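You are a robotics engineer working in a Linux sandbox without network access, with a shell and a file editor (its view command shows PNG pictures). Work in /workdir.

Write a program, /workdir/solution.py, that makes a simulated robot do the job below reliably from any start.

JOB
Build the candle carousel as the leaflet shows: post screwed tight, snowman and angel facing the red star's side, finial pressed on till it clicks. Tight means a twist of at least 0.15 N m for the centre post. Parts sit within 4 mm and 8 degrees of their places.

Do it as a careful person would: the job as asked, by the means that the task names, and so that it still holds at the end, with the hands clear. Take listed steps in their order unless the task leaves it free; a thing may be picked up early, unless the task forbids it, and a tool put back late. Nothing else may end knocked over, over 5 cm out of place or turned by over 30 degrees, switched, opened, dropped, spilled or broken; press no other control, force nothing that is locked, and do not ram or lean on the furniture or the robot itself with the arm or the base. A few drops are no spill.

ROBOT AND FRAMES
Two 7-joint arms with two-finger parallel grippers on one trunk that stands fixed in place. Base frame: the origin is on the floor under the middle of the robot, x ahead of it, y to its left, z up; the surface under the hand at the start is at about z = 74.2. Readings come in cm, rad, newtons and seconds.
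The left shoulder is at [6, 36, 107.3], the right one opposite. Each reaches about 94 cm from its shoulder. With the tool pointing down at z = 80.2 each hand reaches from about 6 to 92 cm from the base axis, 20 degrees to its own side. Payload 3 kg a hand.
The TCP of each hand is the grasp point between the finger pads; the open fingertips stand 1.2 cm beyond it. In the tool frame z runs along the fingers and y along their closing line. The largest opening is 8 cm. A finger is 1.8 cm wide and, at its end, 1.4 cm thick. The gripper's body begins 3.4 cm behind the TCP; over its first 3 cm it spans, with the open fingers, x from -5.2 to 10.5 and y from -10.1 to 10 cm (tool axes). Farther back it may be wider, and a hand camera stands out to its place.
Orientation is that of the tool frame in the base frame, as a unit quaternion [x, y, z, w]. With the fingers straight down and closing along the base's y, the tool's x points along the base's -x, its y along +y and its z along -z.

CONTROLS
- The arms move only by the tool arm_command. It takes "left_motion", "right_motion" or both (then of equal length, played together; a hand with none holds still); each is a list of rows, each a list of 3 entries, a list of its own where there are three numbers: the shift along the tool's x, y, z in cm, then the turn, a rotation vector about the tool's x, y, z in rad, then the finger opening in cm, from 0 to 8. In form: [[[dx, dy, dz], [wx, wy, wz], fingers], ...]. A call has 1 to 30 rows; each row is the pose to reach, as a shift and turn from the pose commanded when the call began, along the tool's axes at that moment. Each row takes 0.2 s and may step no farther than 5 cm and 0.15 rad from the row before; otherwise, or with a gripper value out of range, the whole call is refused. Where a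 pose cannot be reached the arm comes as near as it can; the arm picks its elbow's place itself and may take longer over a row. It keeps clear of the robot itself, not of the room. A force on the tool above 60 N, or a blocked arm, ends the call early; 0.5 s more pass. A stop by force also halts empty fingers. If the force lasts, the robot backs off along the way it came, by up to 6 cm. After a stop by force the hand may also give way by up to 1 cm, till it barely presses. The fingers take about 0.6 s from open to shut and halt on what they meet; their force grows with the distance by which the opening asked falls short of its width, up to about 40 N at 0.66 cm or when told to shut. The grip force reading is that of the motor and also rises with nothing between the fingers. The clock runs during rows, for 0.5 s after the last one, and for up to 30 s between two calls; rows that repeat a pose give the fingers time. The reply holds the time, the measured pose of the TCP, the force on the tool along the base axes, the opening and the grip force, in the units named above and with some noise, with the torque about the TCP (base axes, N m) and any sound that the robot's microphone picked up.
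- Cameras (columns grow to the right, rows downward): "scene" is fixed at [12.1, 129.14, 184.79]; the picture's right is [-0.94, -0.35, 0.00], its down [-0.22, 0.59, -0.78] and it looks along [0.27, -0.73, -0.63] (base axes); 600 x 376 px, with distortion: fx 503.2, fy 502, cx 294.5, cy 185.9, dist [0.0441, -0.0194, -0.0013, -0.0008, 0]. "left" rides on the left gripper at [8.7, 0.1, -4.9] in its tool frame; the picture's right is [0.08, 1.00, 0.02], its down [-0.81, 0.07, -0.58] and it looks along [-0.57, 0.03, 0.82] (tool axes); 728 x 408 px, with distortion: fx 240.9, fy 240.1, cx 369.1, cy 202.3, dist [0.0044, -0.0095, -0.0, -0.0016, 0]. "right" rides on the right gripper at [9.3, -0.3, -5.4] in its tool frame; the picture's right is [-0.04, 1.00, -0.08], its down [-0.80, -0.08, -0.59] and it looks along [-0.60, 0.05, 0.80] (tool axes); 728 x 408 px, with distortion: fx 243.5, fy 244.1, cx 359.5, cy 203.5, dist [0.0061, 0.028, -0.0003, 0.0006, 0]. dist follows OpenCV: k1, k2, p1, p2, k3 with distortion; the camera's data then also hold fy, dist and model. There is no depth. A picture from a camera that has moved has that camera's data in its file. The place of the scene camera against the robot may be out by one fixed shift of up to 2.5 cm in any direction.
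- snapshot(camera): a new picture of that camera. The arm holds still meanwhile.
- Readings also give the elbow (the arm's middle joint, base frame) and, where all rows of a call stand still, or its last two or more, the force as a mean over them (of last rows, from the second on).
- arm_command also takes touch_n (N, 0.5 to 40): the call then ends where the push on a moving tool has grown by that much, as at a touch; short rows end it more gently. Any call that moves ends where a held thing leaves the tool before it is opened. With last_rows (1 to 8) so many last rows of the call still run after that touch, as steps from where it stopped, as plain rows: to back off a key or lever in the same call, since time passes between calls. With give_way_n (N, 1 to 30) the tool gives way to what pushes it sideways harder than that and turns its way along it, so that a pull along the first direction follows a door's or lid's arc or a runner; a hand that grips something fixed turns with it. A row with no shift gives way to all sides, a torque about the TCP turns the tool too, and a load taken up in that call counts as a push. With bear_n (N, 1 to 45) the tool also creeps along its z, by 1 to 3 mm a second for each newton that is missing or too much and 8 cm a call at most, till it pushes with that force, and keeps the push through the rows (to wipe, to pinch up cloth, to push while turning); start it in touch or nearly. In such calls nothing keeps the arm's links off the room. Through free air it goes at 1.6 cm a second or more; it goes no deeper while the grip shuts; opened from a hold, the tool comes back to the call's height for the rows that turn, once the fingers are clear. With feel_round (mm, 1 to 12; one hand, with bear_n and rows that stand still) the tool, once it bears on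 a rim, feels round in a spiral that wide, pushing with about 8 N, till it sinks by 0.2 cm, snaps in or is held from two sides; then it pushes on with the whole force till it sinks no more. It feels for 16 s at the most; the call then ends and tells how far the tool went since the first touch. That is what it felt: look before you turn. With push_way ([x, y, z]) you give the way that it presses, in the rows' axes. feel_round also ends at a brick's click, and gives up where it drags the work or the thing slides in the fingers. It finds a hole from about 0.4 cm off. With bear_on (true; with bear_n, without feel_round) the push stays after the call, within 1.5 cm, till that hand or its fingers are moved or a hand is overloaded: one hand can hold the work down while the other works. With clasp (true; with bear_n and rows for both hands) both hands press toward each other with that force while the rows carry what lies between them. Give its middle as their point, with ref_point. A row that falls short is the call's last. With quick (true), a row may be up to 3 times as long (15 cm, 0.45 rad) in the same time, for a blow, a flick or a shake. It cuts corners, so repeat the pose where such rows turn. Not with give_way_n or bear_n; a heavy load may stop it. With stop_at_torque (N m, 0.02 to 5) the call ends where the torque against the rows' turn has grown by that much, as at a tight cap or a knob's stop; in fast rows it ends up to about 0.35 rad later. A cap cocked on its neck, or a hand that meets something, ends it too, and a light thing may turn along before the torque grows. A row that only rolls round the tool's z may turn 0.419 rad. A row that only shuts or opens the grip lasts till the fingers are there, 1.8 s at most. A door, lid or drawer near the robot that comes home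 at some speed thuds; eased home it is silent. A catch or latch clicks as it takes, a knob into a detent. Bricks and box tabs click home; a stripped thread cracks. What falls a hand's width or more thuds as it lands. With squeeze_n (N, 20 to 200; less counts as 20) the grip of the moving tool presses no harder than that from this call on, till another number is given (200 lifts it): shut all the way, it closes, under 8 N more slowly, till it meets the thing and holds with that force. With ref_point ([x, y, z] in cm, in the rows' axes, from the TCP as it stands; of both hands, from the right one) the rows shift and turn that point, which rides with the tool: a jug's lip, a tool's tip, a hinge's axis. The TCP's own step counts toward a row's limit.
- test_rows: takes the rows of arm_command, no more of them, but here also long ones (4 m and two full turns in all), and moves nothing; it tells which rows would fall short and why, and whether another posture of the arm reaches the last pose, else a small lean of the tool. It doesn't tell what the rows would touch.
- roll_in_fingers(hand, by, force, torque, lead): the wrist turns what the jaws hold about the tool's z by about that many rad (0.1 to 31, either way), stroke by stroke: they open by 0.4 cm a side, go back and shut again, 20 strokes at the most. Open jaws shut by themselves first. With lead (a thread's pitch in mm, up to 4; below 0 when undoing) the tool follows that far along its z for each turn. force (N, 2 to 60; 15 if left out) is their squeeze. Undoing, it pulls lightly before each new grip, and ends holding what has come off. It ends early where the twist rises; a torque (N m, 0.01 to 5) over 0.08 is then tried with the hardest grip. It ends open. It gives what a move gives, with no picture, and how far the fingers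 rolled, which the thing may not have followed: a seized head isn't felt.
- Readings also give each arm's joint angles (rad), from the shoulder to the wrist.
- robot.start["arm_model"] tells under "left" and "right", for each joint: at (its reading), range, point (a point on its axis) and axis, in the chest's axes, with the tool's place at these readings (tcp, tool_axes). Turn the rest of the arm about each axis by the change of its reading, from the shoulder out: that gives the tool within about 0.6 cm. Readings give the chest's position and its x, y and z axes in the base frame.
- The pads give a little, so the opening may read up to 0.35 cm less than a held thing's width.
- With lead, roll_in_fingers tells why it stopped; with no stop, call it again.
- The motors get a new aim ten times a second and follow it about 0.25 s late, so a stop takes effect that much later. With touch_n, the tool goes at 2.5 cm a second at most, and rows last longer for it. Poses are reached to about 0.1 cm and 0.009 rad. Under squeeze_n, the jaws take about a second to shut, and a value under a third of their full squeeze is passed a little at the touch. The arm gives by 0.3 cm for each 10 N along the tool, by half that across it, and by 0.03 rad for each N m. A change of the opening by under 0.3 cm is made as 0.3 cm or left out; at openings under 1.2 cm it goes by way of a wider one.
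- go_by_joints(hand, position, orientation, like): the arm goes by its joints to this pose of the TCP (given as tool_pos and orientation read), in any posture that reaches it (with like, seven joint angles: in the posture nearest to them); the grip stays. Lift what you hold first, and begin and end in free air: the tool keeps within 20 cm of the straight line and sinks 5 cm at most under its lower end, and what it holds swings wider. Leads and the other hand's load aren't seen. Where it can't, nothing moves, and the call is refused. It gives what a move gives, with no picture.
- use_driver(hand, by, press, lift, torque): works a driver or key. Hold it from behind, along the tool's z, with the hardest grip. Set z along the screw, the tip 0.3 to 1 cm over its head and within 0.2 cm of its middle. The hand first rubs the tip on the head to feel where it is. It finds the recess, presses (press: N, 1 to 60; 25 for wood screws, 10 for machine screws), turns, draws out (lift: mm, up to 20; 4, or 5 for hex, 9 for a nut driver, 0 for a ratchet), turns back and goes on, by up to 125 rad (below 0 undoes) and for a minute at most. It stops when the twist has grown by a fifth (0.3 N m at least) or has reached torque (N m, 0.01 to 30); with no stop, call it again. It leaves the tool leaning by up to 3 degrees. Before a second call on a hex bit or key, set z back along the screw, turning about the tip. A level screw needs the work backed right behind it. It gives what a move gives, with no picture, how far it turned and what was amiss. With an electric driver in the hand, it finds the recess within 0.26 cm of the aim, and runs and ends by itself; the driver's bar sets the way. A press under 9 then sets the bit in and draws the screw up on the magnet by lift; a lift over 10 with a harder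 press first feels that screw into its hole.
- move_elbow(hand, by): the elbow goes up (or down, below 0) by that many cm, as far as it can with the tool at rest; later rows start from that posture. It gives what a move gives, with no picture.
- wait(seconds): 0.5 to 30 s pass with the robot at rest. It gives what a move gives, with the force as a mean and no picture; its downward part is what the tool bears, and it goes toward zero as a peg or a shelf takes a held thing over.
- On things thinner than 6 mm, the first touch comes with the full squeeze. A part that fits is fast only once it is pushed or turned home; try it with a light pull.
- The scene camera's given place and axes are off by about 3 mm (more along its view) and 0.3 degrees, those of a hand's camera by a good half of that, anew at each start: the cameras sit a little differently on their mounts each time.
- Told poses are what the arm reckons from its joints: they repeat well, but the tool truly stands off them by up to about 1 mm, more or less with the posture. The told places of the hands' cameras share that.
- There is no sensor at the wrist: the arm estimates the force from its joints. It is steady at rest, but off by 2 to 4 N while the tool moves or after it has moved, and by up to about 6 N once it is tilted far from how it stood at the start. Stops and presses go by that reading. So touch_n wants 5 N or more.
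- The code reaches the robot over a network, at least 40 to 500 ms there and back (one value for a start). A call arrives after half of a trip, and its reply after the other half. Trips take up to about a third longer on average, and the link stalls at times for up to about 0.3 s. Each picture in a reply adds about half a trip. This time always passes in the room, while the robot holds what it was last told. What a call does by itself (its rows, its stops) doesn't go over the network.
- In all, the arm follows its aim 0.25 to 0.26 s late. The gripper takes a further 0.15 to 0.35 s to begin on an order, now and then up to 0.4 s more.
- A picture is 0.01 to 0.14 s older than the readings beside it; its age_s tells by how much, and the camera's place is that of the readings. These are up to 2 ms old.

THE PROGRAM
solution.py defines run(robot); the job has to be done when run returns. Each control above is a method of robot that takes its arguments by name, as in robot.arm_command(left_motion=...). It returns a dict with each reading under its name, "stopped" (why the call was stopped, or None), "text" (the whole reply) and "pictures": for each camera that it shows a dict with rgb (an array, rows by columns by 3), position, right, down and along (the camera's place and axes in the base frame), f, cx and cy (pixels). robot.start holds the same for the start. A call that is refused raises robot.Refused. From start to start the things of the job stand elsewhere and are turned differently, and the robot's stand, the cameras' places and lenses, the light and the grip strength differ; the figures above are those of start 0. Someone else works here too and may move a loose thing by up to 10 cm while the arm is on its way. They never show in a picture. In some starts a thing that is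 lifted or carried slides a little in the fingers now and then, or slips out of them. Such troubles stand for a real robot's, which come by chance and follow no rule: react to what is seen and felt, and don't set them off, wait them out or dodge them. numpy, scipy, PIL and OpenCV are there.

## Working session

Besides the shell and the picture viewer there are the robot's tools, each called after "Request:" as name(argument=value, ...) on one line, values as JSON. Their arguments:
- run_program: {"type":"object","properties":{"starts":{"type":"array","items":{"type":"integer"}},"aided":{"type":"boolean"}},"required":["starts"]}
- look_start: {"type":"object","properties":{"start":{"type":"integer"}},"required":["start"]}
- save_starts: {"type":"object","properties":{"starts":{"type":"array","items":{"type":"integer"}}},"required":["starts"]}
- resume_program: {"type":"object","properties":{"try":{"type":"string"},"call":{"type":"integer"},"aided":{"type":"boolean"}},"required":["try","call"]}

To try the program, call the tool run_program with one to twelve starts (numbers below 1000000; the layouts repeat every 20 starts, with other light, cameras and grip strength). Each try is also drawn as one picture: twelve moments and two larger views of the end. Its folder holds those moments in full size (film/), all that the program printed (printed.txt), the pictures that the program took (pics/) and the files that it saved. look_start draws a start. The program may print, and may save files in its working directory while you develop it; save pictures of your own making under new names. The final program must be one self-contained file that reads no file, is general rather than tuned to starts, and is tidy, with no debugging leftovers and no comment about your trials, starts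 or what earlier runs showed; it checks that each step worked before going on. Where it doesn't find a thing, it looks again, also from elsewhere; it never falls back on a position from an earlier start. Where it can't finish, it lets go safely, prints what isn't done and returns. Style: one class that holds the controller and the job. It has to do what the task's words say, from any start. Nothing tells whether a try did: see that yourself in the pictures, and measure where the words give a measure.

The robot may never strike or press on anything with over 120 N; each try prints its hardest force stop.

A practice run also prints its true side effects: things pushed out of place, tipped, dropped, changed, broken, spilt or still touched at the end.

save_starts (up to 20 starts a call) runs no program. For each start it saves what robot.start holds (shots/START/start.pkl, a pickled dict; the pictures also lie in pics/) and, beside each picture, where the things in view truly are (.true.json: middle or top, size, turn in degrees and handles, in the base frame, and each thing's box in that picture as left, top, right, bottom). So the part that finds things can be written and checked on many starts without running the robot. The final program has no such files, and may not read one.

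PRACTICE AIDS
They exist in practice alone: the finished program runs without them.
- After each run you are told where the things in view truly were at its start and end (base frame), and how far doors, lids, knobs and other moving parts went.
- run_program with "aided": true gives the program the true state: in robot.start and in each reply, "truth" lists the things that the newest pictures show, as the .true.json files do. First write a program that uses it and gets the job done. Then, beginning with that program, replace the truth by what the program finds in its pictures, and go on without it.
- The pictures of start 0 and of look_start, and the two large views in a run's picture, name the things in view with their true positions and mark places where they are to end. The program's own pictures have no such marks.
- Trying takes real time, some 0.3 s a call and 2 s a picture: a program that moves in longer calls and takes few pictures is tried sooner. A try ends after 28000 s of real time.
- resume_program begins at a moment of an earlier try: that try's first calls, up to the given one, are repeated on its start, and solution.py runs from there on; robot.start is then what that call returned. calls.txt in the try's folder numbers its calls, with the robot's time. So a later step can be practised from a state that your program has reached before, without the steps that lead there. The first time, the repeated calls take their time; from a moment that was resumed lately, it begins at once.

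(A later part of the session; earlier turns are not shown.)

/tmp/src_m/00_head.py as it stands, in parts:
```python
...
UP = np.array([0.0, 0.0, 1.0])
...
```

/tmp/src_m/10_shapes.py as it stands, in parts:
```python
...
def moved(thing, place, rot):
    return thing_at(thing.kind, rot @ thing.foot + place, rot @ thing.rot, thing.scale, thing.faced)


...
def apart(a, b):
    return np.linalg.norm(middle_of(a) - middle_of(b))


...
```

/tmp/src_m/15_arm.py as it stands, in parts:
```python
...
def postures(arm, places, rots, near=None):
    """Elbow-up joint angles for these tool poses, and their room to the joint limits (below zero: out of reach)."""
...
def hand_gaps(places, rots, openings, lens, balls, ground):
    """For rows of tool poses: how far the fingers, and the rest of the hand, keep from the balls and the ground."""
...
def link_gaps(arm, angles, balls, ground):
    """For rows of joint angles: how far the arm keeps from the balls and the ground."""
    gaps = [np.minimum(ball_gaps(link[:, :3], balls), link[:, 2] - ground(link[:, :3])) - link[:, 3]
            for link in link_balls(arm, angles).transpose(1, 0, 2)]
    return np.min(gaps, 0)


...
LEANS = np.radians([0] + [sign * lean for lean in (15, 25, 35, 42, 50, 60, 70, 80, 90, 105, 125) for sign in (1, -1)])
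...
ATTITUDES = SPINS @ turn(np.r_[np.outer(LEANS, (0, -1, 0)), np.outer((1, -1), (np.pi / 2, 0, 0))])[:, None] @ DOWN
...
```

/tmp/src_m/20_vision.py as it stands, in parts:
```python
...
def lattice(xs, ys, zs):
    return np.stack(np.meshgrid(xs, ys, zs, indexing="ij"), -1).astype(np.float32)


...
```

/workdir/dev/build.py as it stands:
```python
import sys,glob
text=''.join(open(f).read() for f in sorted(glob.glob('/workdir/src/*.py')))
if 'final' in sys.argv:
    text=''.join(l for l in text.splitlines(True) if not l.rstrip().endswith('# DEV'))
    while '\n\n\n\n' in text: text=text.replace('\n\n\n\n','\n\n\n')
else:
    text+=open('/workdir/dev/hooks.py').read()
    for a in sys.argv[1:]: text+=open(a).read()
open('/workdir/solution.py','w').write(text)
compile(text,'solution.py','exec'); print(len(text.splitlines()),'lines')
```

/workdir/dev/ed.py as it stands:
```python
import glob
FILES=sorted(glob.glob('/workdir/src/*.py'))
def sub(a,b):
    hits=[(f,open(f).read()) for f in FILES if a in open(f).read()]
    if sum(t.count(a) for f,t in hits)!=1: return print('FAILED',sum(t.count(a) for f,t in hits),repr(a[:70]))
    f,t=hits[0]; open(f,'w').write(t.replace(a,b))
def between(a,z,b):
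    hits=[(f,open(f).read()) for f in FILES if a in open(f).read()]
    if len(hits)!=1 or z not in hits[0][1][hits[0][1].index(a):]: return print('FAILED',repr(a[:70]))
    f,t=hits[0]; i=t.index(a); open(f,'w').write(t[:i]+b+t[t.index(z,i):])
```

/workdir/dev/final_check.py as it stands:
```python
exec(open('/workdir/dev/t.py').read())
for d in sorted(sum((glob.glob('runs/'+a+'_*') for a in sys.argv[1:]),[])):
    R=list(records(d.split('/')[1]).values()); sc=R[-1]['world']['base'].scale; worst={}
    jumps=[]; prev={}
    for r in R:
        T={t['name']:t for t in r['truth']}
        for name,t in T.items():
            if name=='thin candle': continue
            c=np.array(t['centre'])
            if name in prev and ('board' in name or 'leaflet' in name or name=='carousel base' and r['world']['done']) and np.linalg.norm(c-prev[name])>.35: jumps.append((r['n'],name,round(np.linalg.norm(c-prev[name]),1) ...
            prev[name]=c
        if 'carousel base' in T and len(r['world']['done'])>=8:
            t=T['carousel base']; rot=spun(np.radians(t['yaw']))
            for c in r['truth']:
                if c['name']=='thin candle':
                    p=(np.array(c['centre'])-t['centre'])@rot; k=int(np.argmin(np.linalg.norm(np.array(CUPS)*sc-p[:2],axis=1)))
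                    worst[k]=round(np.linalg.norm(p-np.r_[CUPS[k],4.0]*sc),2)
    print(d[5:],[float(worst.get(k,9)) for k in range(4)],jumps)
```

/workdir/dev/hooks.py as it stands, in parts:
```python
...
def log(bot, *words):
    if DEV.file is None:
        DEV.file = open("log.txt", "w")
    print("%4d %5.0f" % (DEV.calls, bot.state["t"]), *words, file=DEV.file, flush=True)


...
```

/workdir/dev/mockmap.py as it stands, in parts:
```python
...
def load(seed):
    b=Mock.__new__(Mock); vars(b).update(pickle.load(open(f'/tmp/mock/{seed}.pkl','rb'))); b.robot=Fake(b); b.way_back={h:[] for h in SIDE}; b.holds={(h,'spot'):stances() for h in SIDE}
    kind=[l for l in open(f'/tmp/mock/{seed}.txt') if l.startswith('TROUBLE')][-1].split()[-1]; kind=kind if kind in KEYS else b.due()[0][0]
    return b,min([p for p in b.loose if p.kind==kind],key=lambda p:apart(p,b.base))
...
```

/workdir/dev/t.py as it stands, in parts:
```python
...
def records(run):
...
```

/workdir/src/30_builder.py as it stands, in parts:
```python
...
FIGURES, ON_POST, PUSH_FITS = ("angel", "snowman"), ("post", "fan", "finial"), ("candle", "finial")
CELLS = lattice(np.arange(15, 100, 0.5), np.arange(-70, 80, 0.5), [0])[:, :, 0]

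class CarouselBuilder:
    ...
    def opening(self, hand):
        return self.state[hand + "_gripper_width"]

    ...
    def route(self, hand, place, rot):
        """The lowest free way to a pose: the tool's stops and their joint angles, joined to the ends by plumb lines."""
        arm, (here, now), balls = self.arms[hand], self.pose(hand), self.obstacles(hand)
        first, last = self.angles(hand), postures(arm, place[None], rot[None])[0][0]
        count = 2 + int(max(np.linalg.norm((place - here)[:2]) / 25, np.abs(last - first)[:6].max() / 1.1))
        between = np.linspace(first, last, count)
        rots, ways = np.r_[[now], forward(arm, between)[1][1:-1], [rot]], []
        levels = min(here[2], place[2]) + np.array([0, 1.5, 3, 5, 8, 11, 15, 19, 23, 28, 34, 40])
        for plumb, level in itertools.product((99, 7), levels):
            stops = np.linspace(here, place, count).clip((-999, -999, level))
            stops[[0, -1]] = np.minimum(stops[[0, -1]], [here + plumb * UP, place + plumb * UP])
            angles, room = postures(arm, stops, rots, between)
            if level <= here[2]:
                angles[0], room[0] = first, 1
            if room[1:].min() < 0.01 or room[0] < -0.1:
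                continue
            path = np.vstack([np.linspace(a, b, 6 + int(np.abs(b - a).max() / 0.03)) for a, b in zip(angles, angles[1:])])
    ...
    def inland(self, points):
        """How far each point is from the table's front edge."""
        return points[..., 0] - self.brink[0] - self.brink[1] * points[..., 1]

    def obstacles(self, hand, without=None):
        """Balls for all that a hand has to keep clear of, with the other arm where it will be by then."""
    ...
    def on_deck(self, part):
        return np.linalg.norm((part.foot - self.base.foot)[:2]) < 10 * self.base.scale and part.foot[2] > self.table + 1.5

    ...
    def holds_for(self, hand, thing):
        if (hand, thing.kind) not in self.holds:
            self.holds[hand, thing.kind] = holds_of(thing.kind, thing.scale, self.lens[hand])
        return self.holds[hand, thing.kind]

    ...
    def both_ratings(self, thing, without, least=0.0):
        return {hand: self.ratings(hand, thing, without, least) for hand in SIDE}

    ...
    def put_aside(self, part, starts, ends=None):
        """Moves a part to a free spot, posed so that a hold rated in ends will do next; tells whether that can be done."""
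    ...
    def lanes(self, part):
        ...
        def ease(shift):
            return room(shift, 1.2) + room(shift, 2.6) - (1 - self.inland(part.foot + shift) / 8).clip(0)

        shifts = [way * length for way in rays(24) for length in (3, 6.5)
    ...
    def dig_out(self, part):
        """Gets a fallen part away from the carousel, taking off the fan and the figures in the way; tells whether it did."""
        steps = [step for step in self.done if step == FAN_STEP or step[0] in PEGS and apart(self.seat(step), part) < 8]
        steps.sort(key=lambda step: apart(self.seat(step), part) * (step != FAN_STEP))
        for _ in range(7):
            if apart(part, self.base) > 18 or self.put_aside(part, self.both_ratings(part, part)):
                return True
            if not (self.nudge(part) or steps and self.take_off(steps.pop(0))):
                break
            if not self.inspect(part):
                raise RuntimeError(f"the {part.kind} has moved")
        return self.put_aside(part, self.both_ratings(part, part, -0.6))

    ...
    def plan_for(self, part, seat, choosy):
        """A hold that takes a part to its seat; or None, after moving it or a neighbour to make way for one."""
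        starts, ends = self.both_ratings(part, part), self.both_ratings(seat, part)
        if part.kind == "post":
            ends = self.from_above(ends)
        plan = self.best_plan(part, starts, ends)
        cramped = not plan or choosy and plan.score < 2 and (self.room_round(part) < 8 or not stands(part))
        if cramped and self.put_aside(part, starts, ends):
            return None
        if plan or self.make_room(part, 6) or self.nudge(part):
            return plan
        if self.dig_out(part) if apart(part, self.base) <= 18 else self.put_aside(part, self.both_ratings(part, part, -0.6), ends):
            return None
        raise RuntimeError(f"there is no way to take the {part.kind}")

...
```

```bash
cd /workdir; grep -v width /tmp/mock/140.txt | sed 's/np.float64//g' | grep -A18 -m1 "mount finial" | cut -c1-120 | tail -10; cat > /tmp/r5.py <<'EOF'
__name__='x'
exec(open('/workdir/dev/mockmap.py').read())
b,p=load(140); hand='left'; H=b.holds_for(hand,p); print(p.rot,len(b.lost))
places,rots=H.places@p.rot.T+p.foot,p.rot@ATTITUDES; balls=b.obstacles(hand,p)
for i,j in np.argwhere(rots[...,2,2]<-.93):
    a,room=postures(b.arms[hand],places[1,i,j][None],rots[i,j][None])
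    print(np.degrees(np.r_[LEANS,9,9][i]).round(),j,H.merit[:,i,j].round(1),room.round(2),[np.round(hand_gaps(places[1,i,j][None]+up*UP,rots[i,j][None],H.opening[1,i,j],b.lens[hand],balls,b.ground),1).ravel() for up in (0,5,11,18)],link_gaps(b.arms[hand],a,balls,b.ground))
EOF
python /tmp/r5.py
```

```text
mount finial [ 11.81  16.31 -20.01] False 0.0
grasp finial left way 5 lean 42 score 3.6
FELL finial [52.11 23.45 74.59] r 14.4
DETOUR the finial slipped out of the fingers
TROUBLE the finial slipped out of the fingers
mount finial [ 10.66  11.37 -18.85] False 0.0
NUDGE finial left [-1.84  6.86  0.  ] [0.78 0.39 1.79] 0.9
mount finial [  9.1   17.2  -18.85] False 0.0
TROUBLE there is no way to take the finial
mount finial [  9.1   17.2  -18.85] False 0.0
[[ 0.1   0.99 -0.14]
 [ 0.56 -0.17 -0.81]
 [-0.82  0.   -0.57]] 0
105.0 0 [-0.5 -0.7 -0.7 -0.7 -0.9 -0.9] [0.62] [array([0.2, 1.6]), array([ 5.2, -0.8]), array([7. , 1.5]), array([7.3, 4. ])] [-1.44]
-105.0 12 [-4.2 -4.4 -4.4 -4.4 -4.6 -4.6] [0.12] [array([ 0.2, -2.3]), array([ 5.2, -2. ]), array([ 7. , -1.2]), array([7.3, 0.3])] [-6.14]
125.0 0 [-0.7 -0.8 -0.8 -0.8 -1.  -1. ] [0.53] [array([0.4, 4.1]), array([5.4, 4.1]), array([8.1, 4.1]), array([8. , 6.4])] [-1.64]
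125.0 1 [-0.7 -0.8 -0.8 -0.8 -1.  -1. ] [0.41] [array([-0.2,  2.7]), array([4.8, 4.6]), array([8.8, 4. ]), array([8.4, 5.9])] [-1.09]
125.0 23 [-0.7 -0.8 -0.8 -0.8 -1.  -1. ] [0.67] [array([-0.2,  1.8]), array([4.8, 3. ]), array([7.5, 4.9]), array([7.6, 6.9])] [-0.46]
-125.0 11 [-5.4 -5.6 -5.6 -5.6 -5.8 -5.8] [0.46] [array([-0.2, -0.2]), array([4.8, 1.7]), array([7.5, 0.6]), array([7.6, 4.9])] [-0.78]
-125.0 12 [-5.4 -5.6 -5.6 -5.6 -5.8 -5.8] [0.53] [array([ 0.4, -0.6]), array([5.4, 1.5]), array([ 8.1, -1.2]), array([8. , 4.6])] [-1.63]
-125.0 13 [-5.4 -5.6 -5.6 -5.6 -5.8 -5.8] [0.41] [array([-0.2,  0.7]), array([4.8, 1.2]), array([ 8.8, -2. ]), array([8.4, 3.9])] [-1.09]
```

```bash
cd /workdir; pkill -f mock4.py; cat /tmp/m_a.txt /tmp/m_b.txt | grep -v "ok.*limits 0 \[\]" | cut -c1-160 | grep -v -E "^(102|107|131|140) "; cat /tmp/m_a.txt /tmp/m_b.txt | wc -l; cat > /tmp/e4.py <<'EOF'
exec(open('/workdir/dev/ed.py').read())
sub('''CELLS = lattice(''','''# How far from the post the fan can get in the wrist's way.
FAN_RANGE = 22
CELLS = lattice(''')
sub("if apart(part, self.base) > 18 or","if apart(part, self.base) > FAN_RANGE or")
sub('''        if self.dig_out(part) if apart(part, self.base) <= 18 else self.put_aside(part, self.both_ratings(part, part, -0.6), ends):
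''','''        far = apart(part, self.base) > FAN_RANGE
        if self.put_aside(part, self.both_ratings(part, part, -0.6), ends) if far else self.dig_out(part):
''')
sub('''            return room(shift, 1.2) + room(shift, 2.6) - (1 - self.inland(part.foot + shift) / 8).clip(0)
''','''            outside = min(apart(moved(part, shift, np.eye(3)), self.base), FAN_RANGE) * (not self.on_deck(part))
            return room(shift, 1.2) + room(shift, 2.6) + 0.02 * outside - (1 - self.inland(part.foot + shift) / 8).clip(0)
''')
sub("itertools.product((99, 7), levels)","itertools.product((15, 7, 99), levels)")
EOF
python /tmp/e4.py; rm -rf /tmp/src_m; cp -r src /tmp/src_m; export SRC=/tmp/src_m OMP_NUM_THREADS=1 OPENBLAS_NUM_THREADS=1; (timeout 570 python dev/mock4.py 131 132 0.08 &) ; timeout 570 python dev/mock4.py 140 141 0.08; sleep 5
```

```text
60
140 start1026 ok 50 drops 0 limits 0 []
```

```bash
cd /workdir; export NS=23 SRC=/tmp/src_m OMP_NUM_THREADS=1 OPENBLAS_NUM_THREADS=1; timeout 570 python dev/mock4.py 131 132 0.08 & timeout 570 python dev/mock4.py 140 141 0.08; wait
```

```text
140 start65 ok 209 drops 2 limits 1 []
131 start1022 ok 237 drops 1 limits 0 []
```

```bash
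cd /workdir; python dev/build.py final && cp solution.py dev/final_039.py && rm -rf /tmp/src_039 && cp -r src /tmp/src_039; grep -c -E "DEV|truth|pickle|open\(|log_|INDEX|DEBUG" solution.py; python dev/final_check.py; awk 'length>140' solution.py | wc -l; export NS=35 SRC=/tmp/src_m OMP_NUM_THREADS=1 OPENBLAS_NUM_THREADS=1; nohup python dev/mock4.py 200 235 0.04 > /tmp/m_a.txt 2>&1 &
cd /workdir; nohup python dev/mock4.py 235 270 0.04 > /tmp/m_b.txt 2>&1 &
```

```text
1841 lines
0
0
```

Request:
run_program(starts=[2000,2001,2002,2003,2004,2005,2006,2007,2008,2009], aided=false)

```text
start 2000: the program ran to its end; ended at 1459 s after 535 calls; force stops 0; side effects: none; picture: runs/039_start2000/film.png
truly, at the start (base frame, cm): carousel base middle [65.9, 4.7, 76.1], turned -100.0 degrees; fan wheel middle [69.8, 34.0, 76.5], turned -68.0 degrees; wooden tree middle [68.4, -14.1, 78.5], turned -25.0 degrees; wooden snowman middle [61.7, -16.5, 78.3], turned 113.0 degrees; wooden angel middle [62.2, -31.3, 75.4], turned -7.0 degrees; thin candle middle [51.9, -19.8, 78.5], turned 57.0 degrees; thin candle middle [59.3, -19.9, 78.5], turned 46.0 degrees; thin candle middle [66.0, -19.3, 78.5], turned -147.0 degrees; thin candle middle [69.7, -18.9, 78.5], turned 108.0 degrees; centre post middle [56.2, 29.8, 84.3], turned 106.0 degrees; brass finial middle [56.0, 38.9, 76.1], turned 26.0 degrees; fan board middle [66.0, 34.3, 75.6], turned -95.0 degrees; candle board middle [62.3, -16.8, 75.3], turned -96.0 degrees; carousel leaflet middle [91.6, 4.4, 88.1], turned -94.0 degrees
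truly, at the end (base frame, cm): carousel base middle [45.0, 0.3, 76.1], turned -61.0 degrees; fan wheel middle [44.9, 0.3, 92.7], turned -129.0 degrees; wooden snowman middle [41.8, 3.7, 79.7], turned -60.0 degrees; wooden angel middle [46.2, -4.2, 79.6], turned -61.0 degrees; thin candle middle [37.4, 2.4, 79.9], turned 153.0 degrees; thin candle middle [42.8, -7.3, 79.9], turned 45.0 degrees; centre post middle [45.0, 0.3, 86.1], turned 73.0 degrees; brass finial middle [45.0, 0.3, 95.8], turned -20.0 degrees
The carousel is built.

start 2001: the program ran to its end; ended at 1404 s after 509 calls; force stops 0; side effects: none; picture: runs/039_start2001/film.png
truly, at the start (base frame, cm): carousel base middle [68.9, 20.3, 75.5], turned -84.0 degrees; fan wheel middle [74.5, 43.3, 75.8], turned 22.0 degrees; wooden tree middle [66.4, -4.9, 77.8], turned -66.0 degrees; wooden snowman middle [69.7, 1.6, 77.6], turned 93.0 degrees; wooden angel middle [71.7, -2.9, 77.4], turned 63.0 degrees; thin candle middle [63.8, -10.0, 77.8], turned -27.0 degrees; thin candle middle [70.3, -7.2, 77.8], turned -32.0 degrees; thin candle middle [77.1, -7.4, 77.8], turned -92.0 degrees; thin candle middle [82.1, -3.1, 77.8], turned 76.0 degrees; centre post middle [60.8, 39.0, 83.6], turned 135.0 degrees; brass finial middle [54.5, 47.4, 74.6], turned -116.0 degrees; fan board middle [70.6, 43.6, 75.0], turned -94.0 degrees; candle board middle [72.4, -3.4, 74.6], turned -81.0 degrees; carousel leaflet middle [98.4, 22.1, 87.4], turned -82.0 degrees
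truly, at the end (base frame, cm): carousel base middle [47.1, 3.4, 75.5], turned -77.0 degrees; fan wheel middle [47.1, 3.4, 92.1], turned -55.0 degrees; wooden tree middle [52.1, 4.5, 79.3], turned 97.0 degrees; wooden snowman middle [45.0, 7.5, 79.1], turned -74.0 degrees; wooden angel middle [47.0, -1.2, 78.9], turned -75.0 degrees; thin candle middle [53.8, -0.8, 79.3], turned -104.0 degrees; thin candle middle [51.4, 10.1, 79.3], turned -107.0 degrees; thin candle middle [40.2, 7.7, 79.3], turned -47.0 degrees; thin candle middle [42.8, -3.3, 79.3], turned 130.0 degrees; centre post middle [47.1, 3.4, 85.5], turned 5.0 degrees; brass finial middle [47.1, 3.4, 95.2], turned 102.0 degrees
The carousel is built.

start 2002: the program ran to its end; ended at 1363 s after 566 calls; force stops 0; side effects: none; picture: runs/039_start2002/film.png
truly, at the start (base frame, cm): carousel base middle [65.3, 3.5, 75.1], turned -103.0 degrees; fan wheel middle [66.6, 31.5, 75.5], turned 18.0 degrees; wooden tree middle [73.6, -15.7, 77.4], turned -134.0 degrees; wooden snowman middle [60.4, -17.9, 77.2], turned 51.0 degrees; wooden angel middle [67.8, -7.4, 75.5], turned 4.0 degrees; thin candle middle [57.1, -20.4, 77.4], turned 28.0 degrees; thin candle middle [62.7, -23.4, 77.4], turned -38.0 degrees; thin candle middle [69.8, -19.9, 77.4], turned 80.0 degrees; thin candle middle [75.4, -19.3, 77.4], turned -110.0 degrees; centre post middle [51.4, 23.3, 83.1], turned -7.0 degrees; brass finial middle [46.2, 30.3, 74.3], turned 129.0 degrees; fan board middle [62.7, 29.5, 74.7], turned -90.0 degrees; candle board middle [66.3, -18.2, 74.3], turned -89.0 degrees; carousel leaflet middle [89.2, 4.3, 87.0], turned -89.0 degrees
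truly, at the end (base frame, cm): carousel base middle [45.8, -0.2, 75.1], turned -75.0 degrees; fan wheel middle [45.9, -0.2, 91.4], turned -58.0 degrees; wooden tree middle [50.6, 1.1, 78.8], turned 81.0 degrees; wooden snowman middle [43.6, 3.8, 78.7], turned -75.0 degrees; wooden angel middle [45.8, -4.7, 78.5], turned -75.0 degrees; thin candle middle [52.5, -4.0, 78.8], turned -2.0 degrees; thin candle middle [39.1, 3.7, 78.8], turned 64.0 degrees; thin candle middle [41.9, -6.9, 78.8], turned -111.0 degrees; centre post middle [45.8, -0.2, 84.9], turned 76.0 degrees; brass finial middle [45.8, -0.2, 94.4], turned 101.0 degrees
The carousel is built.

start 2003: the program ran to its end; ended at 1515 s after 613 calls; force stops 0; side effects: none; picture: runs/039_start2003/film.png
truly, at the start (base frame, cm): carousel base middle [66.8, 13.6, 75.1], turned 172.0 degrees; fan wheel middle [72.9, 35.6, 75.4], turned 145.0 degrees; wooden tree middle [61.8, -6.7, 77.4], turned 95.0 degrees; wooden snowman middle [82.4, -18.8, 76.3], turned -81.0 degrees; wooden angel middle [66.0, -10.0, 77.0], turned 27.0 degrees; thin candle middle [63.1, -12.8, 77.4], turned 142.0 degrees; thin candle middle [68.2, -14.0, 77.4], turned 37.0 degrees; thin candle middle [71.2, -14.0, 77.4], turned -71.0 degrees; thin candle middle [77.5, -10.1, 77.4], turned -27.0 degrees; centre post middle [57.3, 33.3, 83.0], turned -32.0 degrees; brass finial middle [53.1, 40.6, 74.2], turned 54.0 degrees; candle board middle [70.2, -10.3, 74.2], turned -80.0 degrees; fan board middle [69.2, 36.2, 74.6], turned -99.0 degrees
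truly, at the end (base frame, cm): carousel base middle [43.4, 1.7, 75.1], turned -104.0 degrees; fan wheel middle [43.4, 1.7, 91.2], turned 42.0 degrees; wooden tree middle [48.0, 0.5, 78.8], turned -9.0 degrees; wooden snowman middle [43.3, 6.2, 78.6], turned -104.0 degrees; wooden angel middle [41.2, -2.3, 78.4], turned -105.0 degrees; thin candle middle [47.3, -4.9, 78.8], turned 67.0 degrees; thin candle middle [39.4, 8.2, 78.8], turned -5.0 degrees; thin candle middle [36.8, -2.3, 78.8], turned -174.0 degrees; thin candle middle [49.9, 5.6, 78.8], turned -133.0 degrees; centre post middle [43.4, 1.7, 84.8], turned 14.0 degrees; brass finial middle [43.4, 1.7, 94.2], turned 79.0 degrees
The carousel is built.

start 2004: the program ran to its end; ended at 1297 s after 519 calls; force stops 0; side effects: none; picture: runs/039_start2004/film.png
truly, at the start (base frame, cm): carousel base middle [71.8, 13.0, 75.0], turned 8.0 degrees; fan wheel middle [74.9, 36.0, 75.3], turned 92.0 degrees; wooden tree middle [64.2, -5.5, 77.4], turned 154.0 degrees; wooden snowman middle [83.2, -0.5, 77.2], turned 106.0 degrees; wooden angel middle [74.5, -2.1, 77.0], turned 135.0 degrees; thin candle middle [64.1, -10.3, 77.4], turned -125.0 degrees; thin candle middle [69.3, -6.8, 77.4], turned 118.0 degrees; thin candle middle [74.6, -7.2, 77.4], turned 3.0 degrees; thin candle middle [82.4, -10.4, 77.4], turned 60.0 degrees; centre post middle [63.2, 27.7, 83.2], turned 36.0 degrees; brass finial middle [63.9, 49.8, 74.1], turned -150.0 degrees; fan board middle [71.0, 35.8, 74.5], turned -86.0 degrees; candle board middle [73.9, -5.1, 74.1], turned -86.0 degrees
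truly, at the end (base frame, cm): carousel base middle [46.4, 0.0, 75.0], turned -91.0 degrees; fan wheel middle [46.4, 0.0, 91.9], turned 8.0 degrees; wooden tree middle [51.5, -0.1, 78.8], turned 62.0 degrees; wooden snowman middle [45.4, 4.6, 78.6], turned -91.0 degrees; wooden angel middle [45.1, -4.6, 78.4], turned -93.0 degrees; thin candle middle [52.0, -5.7, 78.8], turned -125.0 degrees; thin candle middle [52.2, 5.6, 78.8], turned 28.0 degrees; thin candle middle [40.9, 5.9, 78.8], turned -75.0 degrees; thin candle middle [40.6, -5.5, 78.8], turned 59.0 degrees; centre post middle [46.4, 0.0, 85.1], turned 160.0 degrees; brass finial middle [46.4, 0.0, 95.0], turned 89.0 degrees
The carousel is built.

start 2005: the program ran to its end; ended at 1498 s after 627 calls; force stops 0; side effects: none; picture: runs/039_start2005/film.png
truly, at the start (base frame, cm): carousel base middle [70.7, -2.0, 75.3], turned -93.0 degrees; fan wheel middle [74.0, 25.4, 75.7], turned -16.0 degrees; wooden tree middle [53.1, -15.0, 77.8], turned 47.0 degrees; wooden snowman middle [78.8, -14.8, 74.9], turned 98.0 degrees; wooden angel middle [65.6, -17.0, 77.4], turned -7.0 degrees; thin candle middle [54.5, -22.8, 77.8], turned -55.0 degrees; thin candle middle [61.1, -25.4, 77.8], turned 18.0 degrees; thin candle middle [64.6, -27.5, 77.8], turned 21.0 degrees; thin candle middle [73.7, -24.0, 77.8], turned 98.0 degrees; centre post middle [59.0, 23.2, 84.0], turned -149.0 degrees; brass finial middle [58.3, 28.9, 75.3], turned 81.0 degrees; candle board middle [64.0, -21.9, 74.4], turned -91.0 degrees; fan board middle [70.1, 26.3, 74.8], turned -104.0 degrees; carousel leaflet middle [94.9, 0.6, 86.0], turned -102.0 degrees
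truly, at the end (base frame, cm): carousel base middle [44.0, 4.5, 75.3], turned -75.0 degrees; fan wheel middle [44.0, 4.5, 93.0], turned -99.0 degrees; wooden tree middle [49.2, 5.8, 79.4], turned -30.0 degrees; wooden snowman middle [41.6, 8.8, 79.2], turned -76.0 degrees; wooden angel middle [44.1, -0.5, 79.0], turned -77.0 degrees; thin candle middle [51.2, 0.3, 79.4], turned -132.0 degrees; thin candle middle [48.2, 11.8, 79.4], turned -59.0 degrees; thin candle middle [36.8, 8.7, 79.4], turned -54.0 degrees; thin candle middle [39.8, -2.6, 79.4], turned 22.0 degrees; centre post middle [44.0, 4.5, 85.9], turned -54.0 degrees; brass finial middle [44.0, 4.5, 96.2], turned -12.0 degrees
Trouble: the snowman slipped out of the fingers.
The carousel is built.

start 2006: the program ran to its end; ended at 1602 s after 589 calls; force stops 0; side effects: none; picture: runs/039_start2006/film.png
truly, at the start (base frame, cm): carousel base middle [63.3, 17.9, 76.5], turned -67.0 degrees; fan wheel middle [64.1, 42.3, 76.8], turned -177.0 degrees; wooden tree middle [56.4, -3.4, 78.8], turned 164.0 degrees; wooden snowman middle [75.5, -3.9, 78.6], turned 27.0 degrees; wooden angel middle [59.3, -1.9, 78.5], turned -20.0 degrees; thin candle middle [57.8, -9.8, 78.8], turned 51.0 degrees; thin candle middle [65.7, -5.1, 78.8], turned -59.0 degrees; thin candle middle [70.9, -8.8, 78.8], turned 156.0 degrees; thin candle middle [73.7, -8.6, 78.8], turned 30.0 degrees; centre post middle [56.2, 30.4, 84.5], turned -33.0 degrees; brass finial middle [52.2, 48.8, 75.6], turned 172.0 degrees; candle board middle [66.8, -3.9, 75.7], turned -86.0 degrees; fan board middle [61.3, 39.4, 76.0], turned -73.0 degrees
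truly, at the end (base frame, cm): carousel base middle [39.2, 5.9, 76.5], turned -96.0 degrees; fan wheel middle [39.2, 5.9, 92.9], turned 87.0 degrees; wooden tree middle [44.1, 5.4, 80.3], turned -37.0 degrees; wooden snowman middle [38.5, 10.5, 80.1], turned -96.0 degrees; wooden angel middle [37.6, 1.6, 79.9], turned -99.0 degrees; thin candle middle [45.3, 10.8, 80.3], turned -83.0 degrees; thin candle middle [34.3, 12.0, 80.3], turned 117.0 degrees; thin candle middle [33.1, 1.0, 80.3], turned -70.0 degrees; centre post middle [39.2, 5.9, 86.3], turned -110.0 degrees; brass finial middle [39.2, 5.9, 95.9], turned 116.0 degrees; fan board middle [61.3, 39.4, 76.0], turned -73.0 degrees
The carousel is built.

start 2007: the program ran to its end; ended at 1185 s after 486 calls; force stops 0; side effects: none; picture: runs/039_start2007/film.png
truly, at the start (base frame, cm): carousel base middle [62.6, 2.6, 76.4], turned -74.0 degrees; fan wheel middle [64.0, 27.6, 76.7], turned -99.0 degrees; wooden tree middle [61.1, -13.5, 78.9], turned 78.0 degrees; wooden snowman middle [68.3, -15.1, 78.7], turned -40.0 degrees; wooden angel middle [63.2, -21.3, 78.5], turned -18.0 degrees; thin candle middle [56.2, -19.7, 78.9], turned 118.0 degrees; thin candle middle [60.0, -22.6, 78.9], turned 95.0 degrees; thin candle middle [67.1, -23.0, 78.9], turned 98.0 degrees; thin candle middle [68.5, -25.7, 78.9], turned -148.0 degrees; centre post middle [52.4, 17.6, 85.1], turned -85.0 degrees; brass finial middle [44.5, 35.5, 75.4], turned 137.0 degrees; fan board middle [60.1, 26.3, 75.8], turned -71.0 degrees; candle board middle [63.8, -20.0, 75.4], turned -108.0 degrees; carousel leaflet middle [88.8, 4.9, 87.3], turned -92.0 degrees
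truly, at the end (base frame, cm): carousel base middle [44.8, -0.4, 76.4], turned -66.0 degrees; fan wheel middle [44.8, -0.4, 94.2], turned -166.0 degrees; wooden snowman middle [41.7, 3.6, 80.2], turned -65.0 degrees; wooden angel middle [45.6, -5.3, 80.0], turned -67.0 degrees; thin candle middle [36.9, 2.7, 80.4], turned 119.0 degrees; thin candle middle [41.8, -8.2, 80.4], turned 146.0 degrees; centre post middle [44.8, -0.4, 87.1], turned -77.0 degrees; brass finial middle [44.8, -0.4, 97.5], turned 8.0 degrees
The carousel is built.

start 2008: the program ran to its end; ended at 1411 s after 571 calls; force stops 0; side effects: none; picture: runs/039_start2008/film.png
truly, at the start (base frame, cm): carousel base middle [58.7, 18.9, 76.0], turned 177.0 degrees; fan wheel middle [65.8, 44.6, 76.4], turned -159.0 degrees; wooden tree middle [55.1, 2.8, 77.6], turned -79.0 degrees; wooden snowman middle [67.2, -0.6, 78.3], turned -144.0 degrees; wooden angel middle [64.6, -9.0, 78.1], turned -161.0 degrees; thin candle middle [63.3, -6.3, 78.5], turned -110.0 degrees; thin candle middle [67.1, -6.3, 78.5], turned -56.0 degrees; thin candle middle [72.5, -4.8, 78.5], turned -135.0 degrees; thin candle middle [76.3, -4.9, 78.5], turned -147.0 degrees; centre post middle [52.5, 37.9, 84.5], turned 14.0 degrees; brass finial middle [54.0, 54.9, 75.1], turned 38.0 degrees; candle board middle [68.8, -2.2, 75.1], turned -74.0 degrees; fan board middle [61.8, 44.3, 75.5], turned -85.0 degrees
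truly, at the end (base frame, cm): carousel base middle [41.9, 0.8, 76.0], turned -82.0 degrees; fan wheel middle [41.9, 0.9, 93.3], turned 112.0 degrees; wooden tree middle [47.0, 1.5, 80.0], turned 169.0 degrees; wooden snowman middle [40.1, 5.4, 79.8], turned -83.0 degrees; wooden angel middle [41.3, -3.9, 79.6], turned -80.0 degrees; thin candle middle [48.4, -4.1, 80.0], turned -57.0 degrees; thin candle middle [46.9, 7.4, 80.0], turned -138.0 degrees; thin candle middle [35.4, 5.9, 80.0], turned -170.0 degrees; thin candle middle [36.9, -5.7, 80.0], turned -139.0 degrees; centre post middle [41.9, 0.8, 86.4], turned 84.0 degrees; brass finial middle [41.9, 0.8, 96.5], turned 86.0 degrees; fan board middle [61.8, 44.3, 75.5], turned -85.0 degrees
Trouble: the base slipped out of the fingers.
The carousel is built.

start 2009: the program ran to its end; ended at 1376 s after 528 calls; force stops 0; side effects: none; picture: runs/039_start2009/film.png
truly, at the start (base frame, cm): carousel base middle [73.3, 14.9, 76.1], turned -62.0 degrees; fan wheel middle [70.2, 38.7, 76.4], turned -148.0 degrees; wooden tree middle [65.0, -5.9, 78.7], turned 99.0 degrees; wooden snowman middle [80.7, -12.0, 78.5], turned 161.0 degrees; wooden angel middle [73.3, -2.9, 78.3], turned 152.0 degrees; thin candle middle [65.8, -10.5, 78.7], turned -17.0 degrees; thin candle middle [70.1, -13.0, 78.7], turned -116.0 degrees; thin candle middle [76.1, -13.7, 78.7], turned 124.0 degrees; thin candle middle [83.3, -10.6, 78.7], turned 44.0 degrees; centre post middle [57.8, 27.8, 85.2], turned 62.0 degrees; brass finial middle [53.1, 39.8, 76.1], turned 114.0 degrees; candle board middle [75.3, -7.9, 75.1], turned -97.0 degrees; fan board middle [68.4, 37.5, 75.5], turned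 -71.0 degrees
truly, at the end (base frame, cm): carousel base middle [43.9, 1.3, 76.1], turned -59.0 degrees; fan wheel middle [43.9, 1.3, 94.7], turned 151.0 degrees; wooden tree middle [48.7, 4.1, 80.3], turned 39.0 degrees; wooden snowman middle [40.2, 5.0, 80.1], turned -60.0 degrees; wooden angel middle [45.4, -3.7, 79.9], turned -59.0 degrees; thin candle middle [52.4, -0.9, 80.3], turned 73.0 degrees; thin candle middle [46.1, 9.9, 80.3], turned -174.0 degrees; thin candle middle [35.3, 3.5, 80.3], turned 64.0 degrees; thin candle middle [41.6, -7.2, 80.3], turned 102.0 degrees; centre post middle [43.9, 1.3, 87.3], turned 174.0 degrees; brass finial middle [43.9, 1.3, 98.1], turned 96.0 degrees
The carousel is built.
```

```bash
cd /workdir; python - <<'EOF'
import glob,re,collections
D=collections.defaultdict(list)
for d in sorted(glob.glob('runs/0*_start*')):
    try: L=[l for l in open(d+'/log.txt') if ' twist ' in l]
    except FileNotFoundError: continue
    out=[]
    for l in L:
        m=re.search(r'twist ([-0-9.]+) .*\[([-0-9.]+), ([-0-9.]+)\]\s*$',l)
        if m: out.append('%d(%s)'%((float(m[2])-float(m[3]))%360,m[1].lstrip('0')))
    s=int(d.split('start')[1])
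    if out and int(d[5:8])>=19: D[s%20].append('%d:%s'%(s,'>'.join(out)))
for k in sorted(D): print(k,' '.join(D[k]))
EOF
cat /tmp/m_a.txt /tmp/m_b.txt | grep -v "ok.*limits . \[\]" | cut -c1-160; cat /tmp/m_a.txt /tmp/m_b.txt | wc -l
```

```text
0 40:133(.05)>133(.4) 80:133(.45) 1020:133(.16)>132(.35)
1 41:81(.32) 1021:81(.32)
2 62:150(.79) 1022:151(.27)>152(.36) 1022:151(.3)>151(.42)
3 63:117(.16)>117(.26) 1023:117(.29)>117(.38)
4 64:254(.32) 1024:252(.46)
5 65:22(.15)>22(.35) 85:21(.36) 1025:21(.37)
6 66:117(.32) 1026:116(.28)>116(.53)
7 47:349(.68) 1027:348(.18)>348(.44)
8 68:166(.3)>166(.63) 1028:166(.45)
9 69:232(.54) 1029:233(.29)>232(.88)
10 50:126(.4) 1030:127(.54)
11 51:16(.74) 71:16(.38) 1031:17(.26)>17(.52)
12 52:221(.38) 1032:217(.34)
13 73:198(.63) 1013:199(.3) 1033:199(.53)
14 54:350(.22)>350(.54) 1034:350(.52)
15 35:261(.22)>261(.46) 1015:260(.33) 1015:256(.37) 1035:260(.3)
16 76:357(.57) 1016:8(.18)>8(.3) 1036:53(.76)
17 77:283(.5) 97:282(.38) 1037:282(.29)>282(.27)
18 58:74(.48) 1038:75(.32)
19 59:100(.54) 1039:96(.27)>96(.67)
23
```

```bash
cd /workdir; for r in 038_start1036 037_start1016 $(ls runs | grep start76) 037_start1026; do echo == $r; grep -E "roll_in|twist|inspect3 post|inhand.* post|mount post" runs/$r/log.txt | sed -E 's/ +/ /g; s/\[ /[/g' | cut -c1-170 | tail -n +3 | head -9; done; grep -n -B3 -A3 roll_in runs/039_start2006/calls.txt | tr '\n' ';'; echo; grep -n -B3 -A3 roll_in runs/037_start1026/calls.txt | tr '\n' ';'; python - <<'EOF'
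exec(open('/workdir/dev/t.py').read())
for run in ('038_start1036','037_start1016','037_start1026'):
    out=[]
    for n,r in records(run).items():
        T={t['name']:t for t in r['truth']}
        if 'centre post' in T and 'carousel base' in T:
            p,b=T['centre post'],T['carousel base']
            if abs(p['centre'][0]-b['centre'][0])<1 and abs(p['centre'][1]-b['centre'][1])<1:
                v=(int((p['yaw']-b['yaw'])%360),round(p['foot_top_z'][0]-b['foot_top_z'][0],2))
                if not out or abs(out[-1][1][0]-v[0])>2: out.append((n,v))
    print(run,out)
print(p)
EOF
```

```text
== 038_start1036
 83 172 inhand here m0.65 post [48.95 -1.1 89.69] t1 m0.67 p0.67 | err [0.05 0. 0.09] t0
 93 246 . roll_in_fingers fingers rolled: 14.504 strokes: 6
 94 290 . roll_in_fingers fingers rolled: 6.091 strokes: 5 stopped: it turns too hard, or the strokes slip, at about 0.28 N m
 103 306 inspect3 post [48.87 -1.06 86.63] t0 m0.61 p0.65 | err [-0.03 0.04 0.23] t0
 117 338 twist 0.76 [0.42, 0.49, 0.48] [-5.0, -58.0]
 127 360 inspect3 post [48.89 -0.98 86.56] t0 m0.59 p0.72 | err [-0.01 0.02 0.16] t0
 127 360 mount post [0.02 0.02 -0.07] True 0.0
== 037_start1016
 116 226 inhand here m0.69 post [48.64 -1.13 89.92] t0 m0.71 p0.60 | err [0.04 -0.03 0.32] t0
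 126 298 . roll_in_fingers fingers rolled: 14.504 strokes: 6
 127 354 . roll_in_fingers fingers rolled: 11.589 strokes: 7 stopped: it turns too hard, or the strokes slip, at about 0.10 N m
 148 391 inspect3 post [48.54 -2.35 86.8 ] t0 m0.65 p0.67 | err [-0.06 -0.05 0.3 ] t0
 148 391 mount post [0.03 0.01 0.26] True 0.0
 157 464 . roll_in_fingers fingers rolled: 14.504 strokes: 6
 158 509 . roll_in_fingers fingers rolled: 7.924 strokes: 5 stopped: it turns too hard, or the strokes slip, at about 0.16 N m
 169 532 inspect3 post [48.43 -1.82 86.79] t0 m0.66 p0.69 | err [0.03 -0.02 0.29] t0
 183 566 twist 0.18 [0.1, 0.17, 0.1] [64.0, 56.0]
== 026_start76
 102 212 inhand here m0.52 post [49.01 -0.98 89.89] t0 m0.52 p0.74 | err [0.01 0.02 0.29] t0
 112 288 . roll_in_fingers fingers rolled: 14.504 strokes: 7
 113 356 . roll_in_fingers fingers rolled: 10.838 strokes: 9 stopped: it turns too hard, or the strokes slip, at about 0.22 N m
 122 373 inspect3 post [48.88 -1.36 86.79] t0 m0.63 p0.66 | err [-0.02 0.04 0.39] t0
 136 406 twist 0.57 [0.23, 0.46, 0.54] [-72.0, -69.0]
 145 427 inspect3 post [48.86 -1.27 86.72] t0 m0.63 p0.66 | err [-0.04 0.03 0.32] t0
 145 427 mount post [0.03 -0. -0.07] True 0.0
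== 037_start1026
 85 198 inhand here m0.59 post [37.58 2.98 89.48] t0 m0.61 p0.77 | err [-0.02 -0.12 0.08] t0
 95 265 . roll_in_fingers fingers rolled: 14.504 strokes: 6
 96 322 . roll_in_fingers fingers rolled: 10.856 strokes: 6 stopped: it turns too hard, or the strokes slip, at about 0.18 N m
 107 346 inspect3 post [37.57 2.87 86.52] t0 m0.66 p0.76 | err [-0.03 0.07 0.12] t0
 121 385 twist 0.28 [0.5, 0.83, 0.71] [53.0, -63.0]
 129 402 inspect3 post [37.55 2.86 86.51] t0 m0.66 p0.73 | err [-0.05 -0.04 0.21] t0
 143 438 twist 0.53 [0.91, 0.83, 1.08] [53.0, -63.0]
 151 454 inspect3 post [37.57 2.87 86.53] t0 m0.65 p0.73 | err [-0.03 -0.03 0.23] t0
 151 454 mount post [0.07 0.04 0.02] True 0.0
104-104 225.9 s arm_command;105-105 227.4 s arm_command;106-106 229.0 s arm_command;107:107 247.7 s roll_in_fingers;108:108 250.0 s roll_in_fingers;109-109 251.5 s arm_command;110-110 254.8 s arm_command;111-111 256.2 s go_by_joints;--;164-164 383.1 s arm_command;165-165 384.9 s arm_command;166-166 387.3 s arm_command;167:167 445.0 s roll_in_fingers;168:168 503.9 s roll_in_fingers;169-169 505.4 s arm_command;170-170 508.6 s arm_command;171-171 510.4 s go_by_joints;
92-92 211.8 s arm_command;93-93 213.4 s arm_command;94-94 215.9 s arm_command;95:95 265.2 s roll_in_fingers;96:96 321.6 s roll_in_fingers;97-97 322.8 s arm_command;98-98 326.0 s arm_command;99-99 327.9 s go_by_joints;038_start1036 [(83, (158, 6.0)), (99, (54, 2.8))]
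037_start1016 [(116, (113, 6.0)), (132, (30, 2.8)), (188, (8, 2.8))]
037_start1026 [(85, (327, 5.7)), (101, (127, 2.6)), (125, (116, 2.6))]
{'name': 'centre post', 'centre': [37.6, 2.9, 86.3], 'size': [2.5, 2.5, 18.0], 'yaw': 53.0, 'tilt': 0, 'foot_top_z': [77.3, 95.4]}
```

```bash
cd /workdir; python - <<'EOF'
exec(open('/workdir/dev/t.py').read())
for run in ('026_start76','038_start1036','037_start1016','025_start66','037_start1026','037_start1013','038_start1033'):
    out=[]
    try: R=records(run)
    except Exception: continue
    for n,r in R.items():
        T={t['name']:t for t in r['truth']}
        if 'centre post' in T and 'carousel base' in T:
            p,b=T['centre post'],T['carousel base']
            if abs(p['centre'][0]-b['centre'][0])<1 and abs(p['centre'][1]-b['centre'][1])<1: out.append((p['yaw']-b['yaw'])%360)
    print(run,'set in at',out[0],'end',out[-1],'turned (mod 360)',(out[0]-out[-1])%360)
EOF
sed -n 84,168p runs/039_start2006/calls.txt | awk '{printf "%s:%s ",$1,substr($4,1,4)}'; ls runs/039_start2006/pics | grep png | awk -F_ '$1>=20 && $1<=45' | tr '\n' ' '; cat dev/crops.py | head -20
```

```text
026_start76 set in at 108.0 end 357.0 turned (mod 360) 111.0
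038_start1036 set in at 158.0 end 53.0 turned (mod 360) 105.0
037_start1016 set in at 113.0 end 8.0 turned (mod 360) 105.0
037_start1026 set in at 327.0 end 116.0 turned (mod 360) 211.0
037_start1013 set in at 149.0 end 199.0 turned (mod 360) 310.0
038_start1033 set in at 148.0 end 199.0 turned (mod 360) 309.0
84:go_b 85:snap 86:arm_ 87:arm_ 88:arm_ 89:arm_ 90:arm_ 91:arm_ 92:arm_ 93:arm_ 94:arm_ 95:arm_ 96:arm_ 97:arm_ 98:arm_ 99:arm_ 100:arm_ 101:arm_ 102:arm_ 103:arm_ 104:arm_ 105:arm_ 106:arm_ 107:roll 108:roll 109:arm_ 110:arm_ 111:go_b 112:arm_ 113:snap 114:go_b 115:snap 116:go_b 117:snap 118:go_b 119:snap 120:go_b 121:snap 122:go_b 123:snap 124:arm_ 125:go_b 126:snap 127:arm_ 128:arm_ 129:arm_ 130:arm_ 131:arm_ 132:go_b 133:go_b 134:arm_ 135:arm_ 136:arm_ 137:arm_ 138:arm_ 139:go_b 140:arm_ 141:snap 142:go_b 143:snap 144:go_b 145:snap 146:arm_ 147:go_b 148:snap 149:arm_ 150:arm_ 151:arm_ 152:arm_ 153:arm_ 154:go_b 155:go_b 156:arm_ 157:snap 158:arm_ 159:arm_ 160:arm_ 161:arm_ 162:arm_ 163:arm_ 164:arm_ 165:arm_ 166:arm_ 167:roll 168:roll 022_right.png 024_right.png 027_right.png 029_right.png 036_left.png 038_left.png 041_left.png 043_left.png # crops.py RUNDIR x y z half_cm first last [max]
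import sys,glob,json,cv2,numpy as np
run=sys.argv[1]; P0=np.array(list(map(float,sys.argv[2:5]))); half=float(sys.argv[5]); a,b=int(sys.argv[6]),int(sys.argv[7]); mx=int(sys.argv[8]) if len(sys.argv)>8 else 12
far=float(sys.argv[9]) if len(sys.argv)>9 else 45
P=sorted(glob.glob(f'/workdir/runs/{run}/pics/*.png'),key=lambda p:int(p.split('/')[-1].split('_')[0]))
ims=[]
for p in P:
    n=int(p.split('/')[-1].split('_')[0])
    if not a<=n<=b or 'scene' in p: continue
    j=json.load(open(p[:-4]+'.json')); pos=np.array(j['position']); A=np.array([j['right'],j['down'],j.get('along',j.get('looks_along',j.get('forward')))])
    c=A@(P0-pos)
    if c[2]<3 or np.linalg.norm(c)>far: continue
    u,v=j['f']*c[0]/c[2]+j['cx'],j['f']*c[1]/c[2]+j['cy']
    if not(0<u<728 and 0<v<408): continue
    S=250;k=S/2/(half*j['f']/c[2])
    im=cv2.warpAffine(cv2.imread(p),np.array([[-k,0,S/2+k*u],[0,-k,S/2+k*v]]),(S,S),flags=cv2.INTER_CUBIC)
    im=(255*(im/255.)**.8).astype(np.uint8)
    cv2.putText(im,p.split('/')[-1][:-4]+' %.0f'%np.linalg.norm(c),(4,14),0,.45,(0,255,255),1); ims.append(im)
print(len(ims)); ims=ims[:mx]
while len(ims)%4: ims.append(np.zeros_like(ims[0]))
```

```bash
cd /workdir; python dev/crops.py 039_start2006 39 5 81 20 84 185 12 60
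```

```text
14
```

View /tmp/c.png

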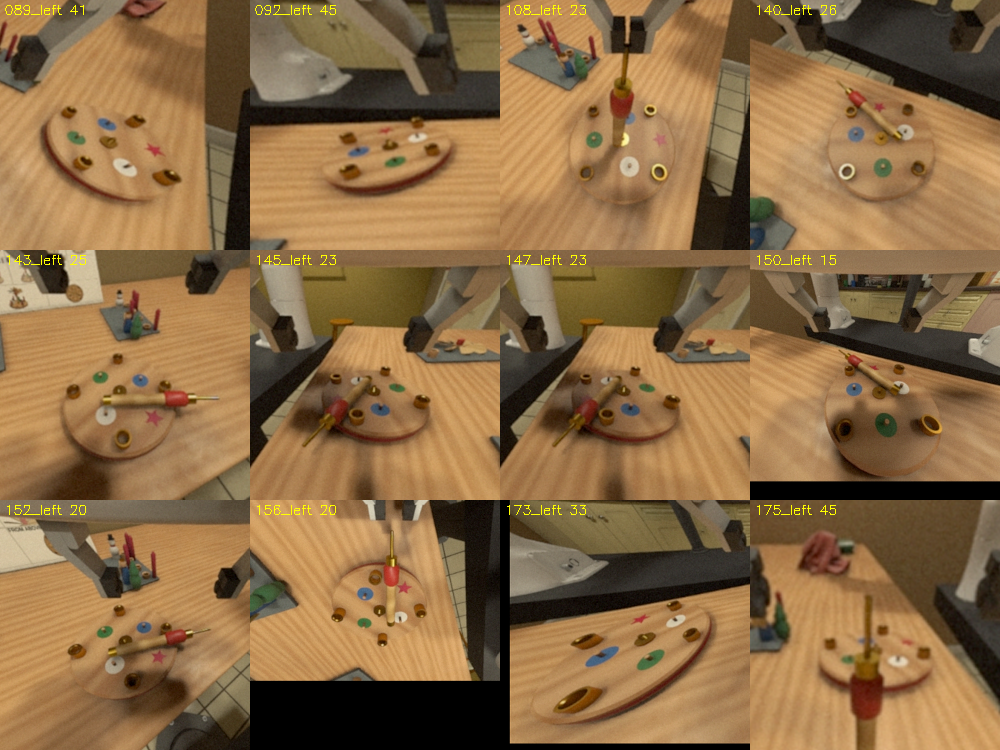

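```bash
cd /workdir; python - <<'EOF'
import glob,re
n=0; three=[]
for d in sorted(glob.glob('runs/0*_start*')):
    if int(d[5:8])<22: continue
    try: L=open(d+'/log.txt').read().split('\n')
    except FileNotFoundError: continue
    i=[k for k,l in enumerate(L) if 'inhand' in l and ' post ' in l]; j=[k for k,l in enumerate(L) if 'roll_in' in l]
    if not i or not j: continue
    T=[re.findall(r'-?\d+\.\d*',l.split('lowered')[1]) for l in L[i[0]:j[0]] if 'lowered' in l]
    z=[float(t[2]) for t in T]
    err=L[i[0]].split('err')[-1]
    if len(z)==3: three.append('%.2f/%.2f'%(abs(z[0]-z[1]),max(z[:2])-z[2]))
    else: print(d[5:],z,err)
print(len(three),' '.join(sorted(three,key=lambda s:s[5:])))
EOF
sed -n 85,108p runs/039_start2006/calls.txt | awk '{printf "%.1f ",$2-p; p=$2}'; python dev/crops.py 039_start2006 38.6 4.6 82 5 108 108 12 60; cp /tmp/c.png /tmp/c1.png
```

```text
022_start50 [1.23, 1.22, 1.24, 1.2, 1.22, 1.24, 0.7]  [ 0.02 -0.01  0.25] t0
026_start66 [1.15, 1.15, 1.17, 0.82]  [ 0.01 -0.04  0.09] t0
037_start1015 [1.36, 1.34, 1.34, 1.34, 1.37, 1.33, 1.33, 1.35, 0.94]  [0.03 0.03 0.22] t0
037_start1023 [1.24, 1.26, 1.22, 0.73]  [ 0.01 -0.14  0.29] t0
038_start1022 [1.21, 1.21, 1.2, 0.71]  [-0.03 -0.26 -0.05] t0
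038_start1034 [1.43, 1.4, 1.4, 0.87]  [ 0.01 -0.02  0.42] t0
038_start1039 [1.34, 1.33, 1.32, 0.83]  [ 0.02 -0.    0.3 ] t0
42 0.00/0.33 0.01/0.33 0.01/0.34 0.01/0.36 0.02/0.37 0.01/0.39 0.00/0.39 0.02/0.40 0.01/0.40 0.01/0.41 0.00/0.41 0.02/0.41 0.01/0.41 0.00/0.42 0.01/0.42 0.01/0.42 0.03/0.42 0.01/0.43 0.03/0.43 0.03/0.44 0.02/0.45 0.00/0.45 0.01/0.46 0.01/0.47 0.02/0.48 0.00/0.48 0.03/0.49 0.02/0.50 0.01/0.51 0.02/0.51 0.01/0.51 0.01/0.52 0.00/0.52 0.00/0.53 0.00/0.55 0.00/0.55 0.01/0.56 0.00/0.56 0.00/0.56 0.00/0.56 0.02/0.58 0.02/0.59
198.4 2.0 1.4 1.4 1.4 1.4 1.5 1.5 1.3 1.4 1.4 1.4 1.4 1.5 1.5 1.4 1.4 1.5 1.4 1.3 1.5 1.6 18.7 2.3 1
```

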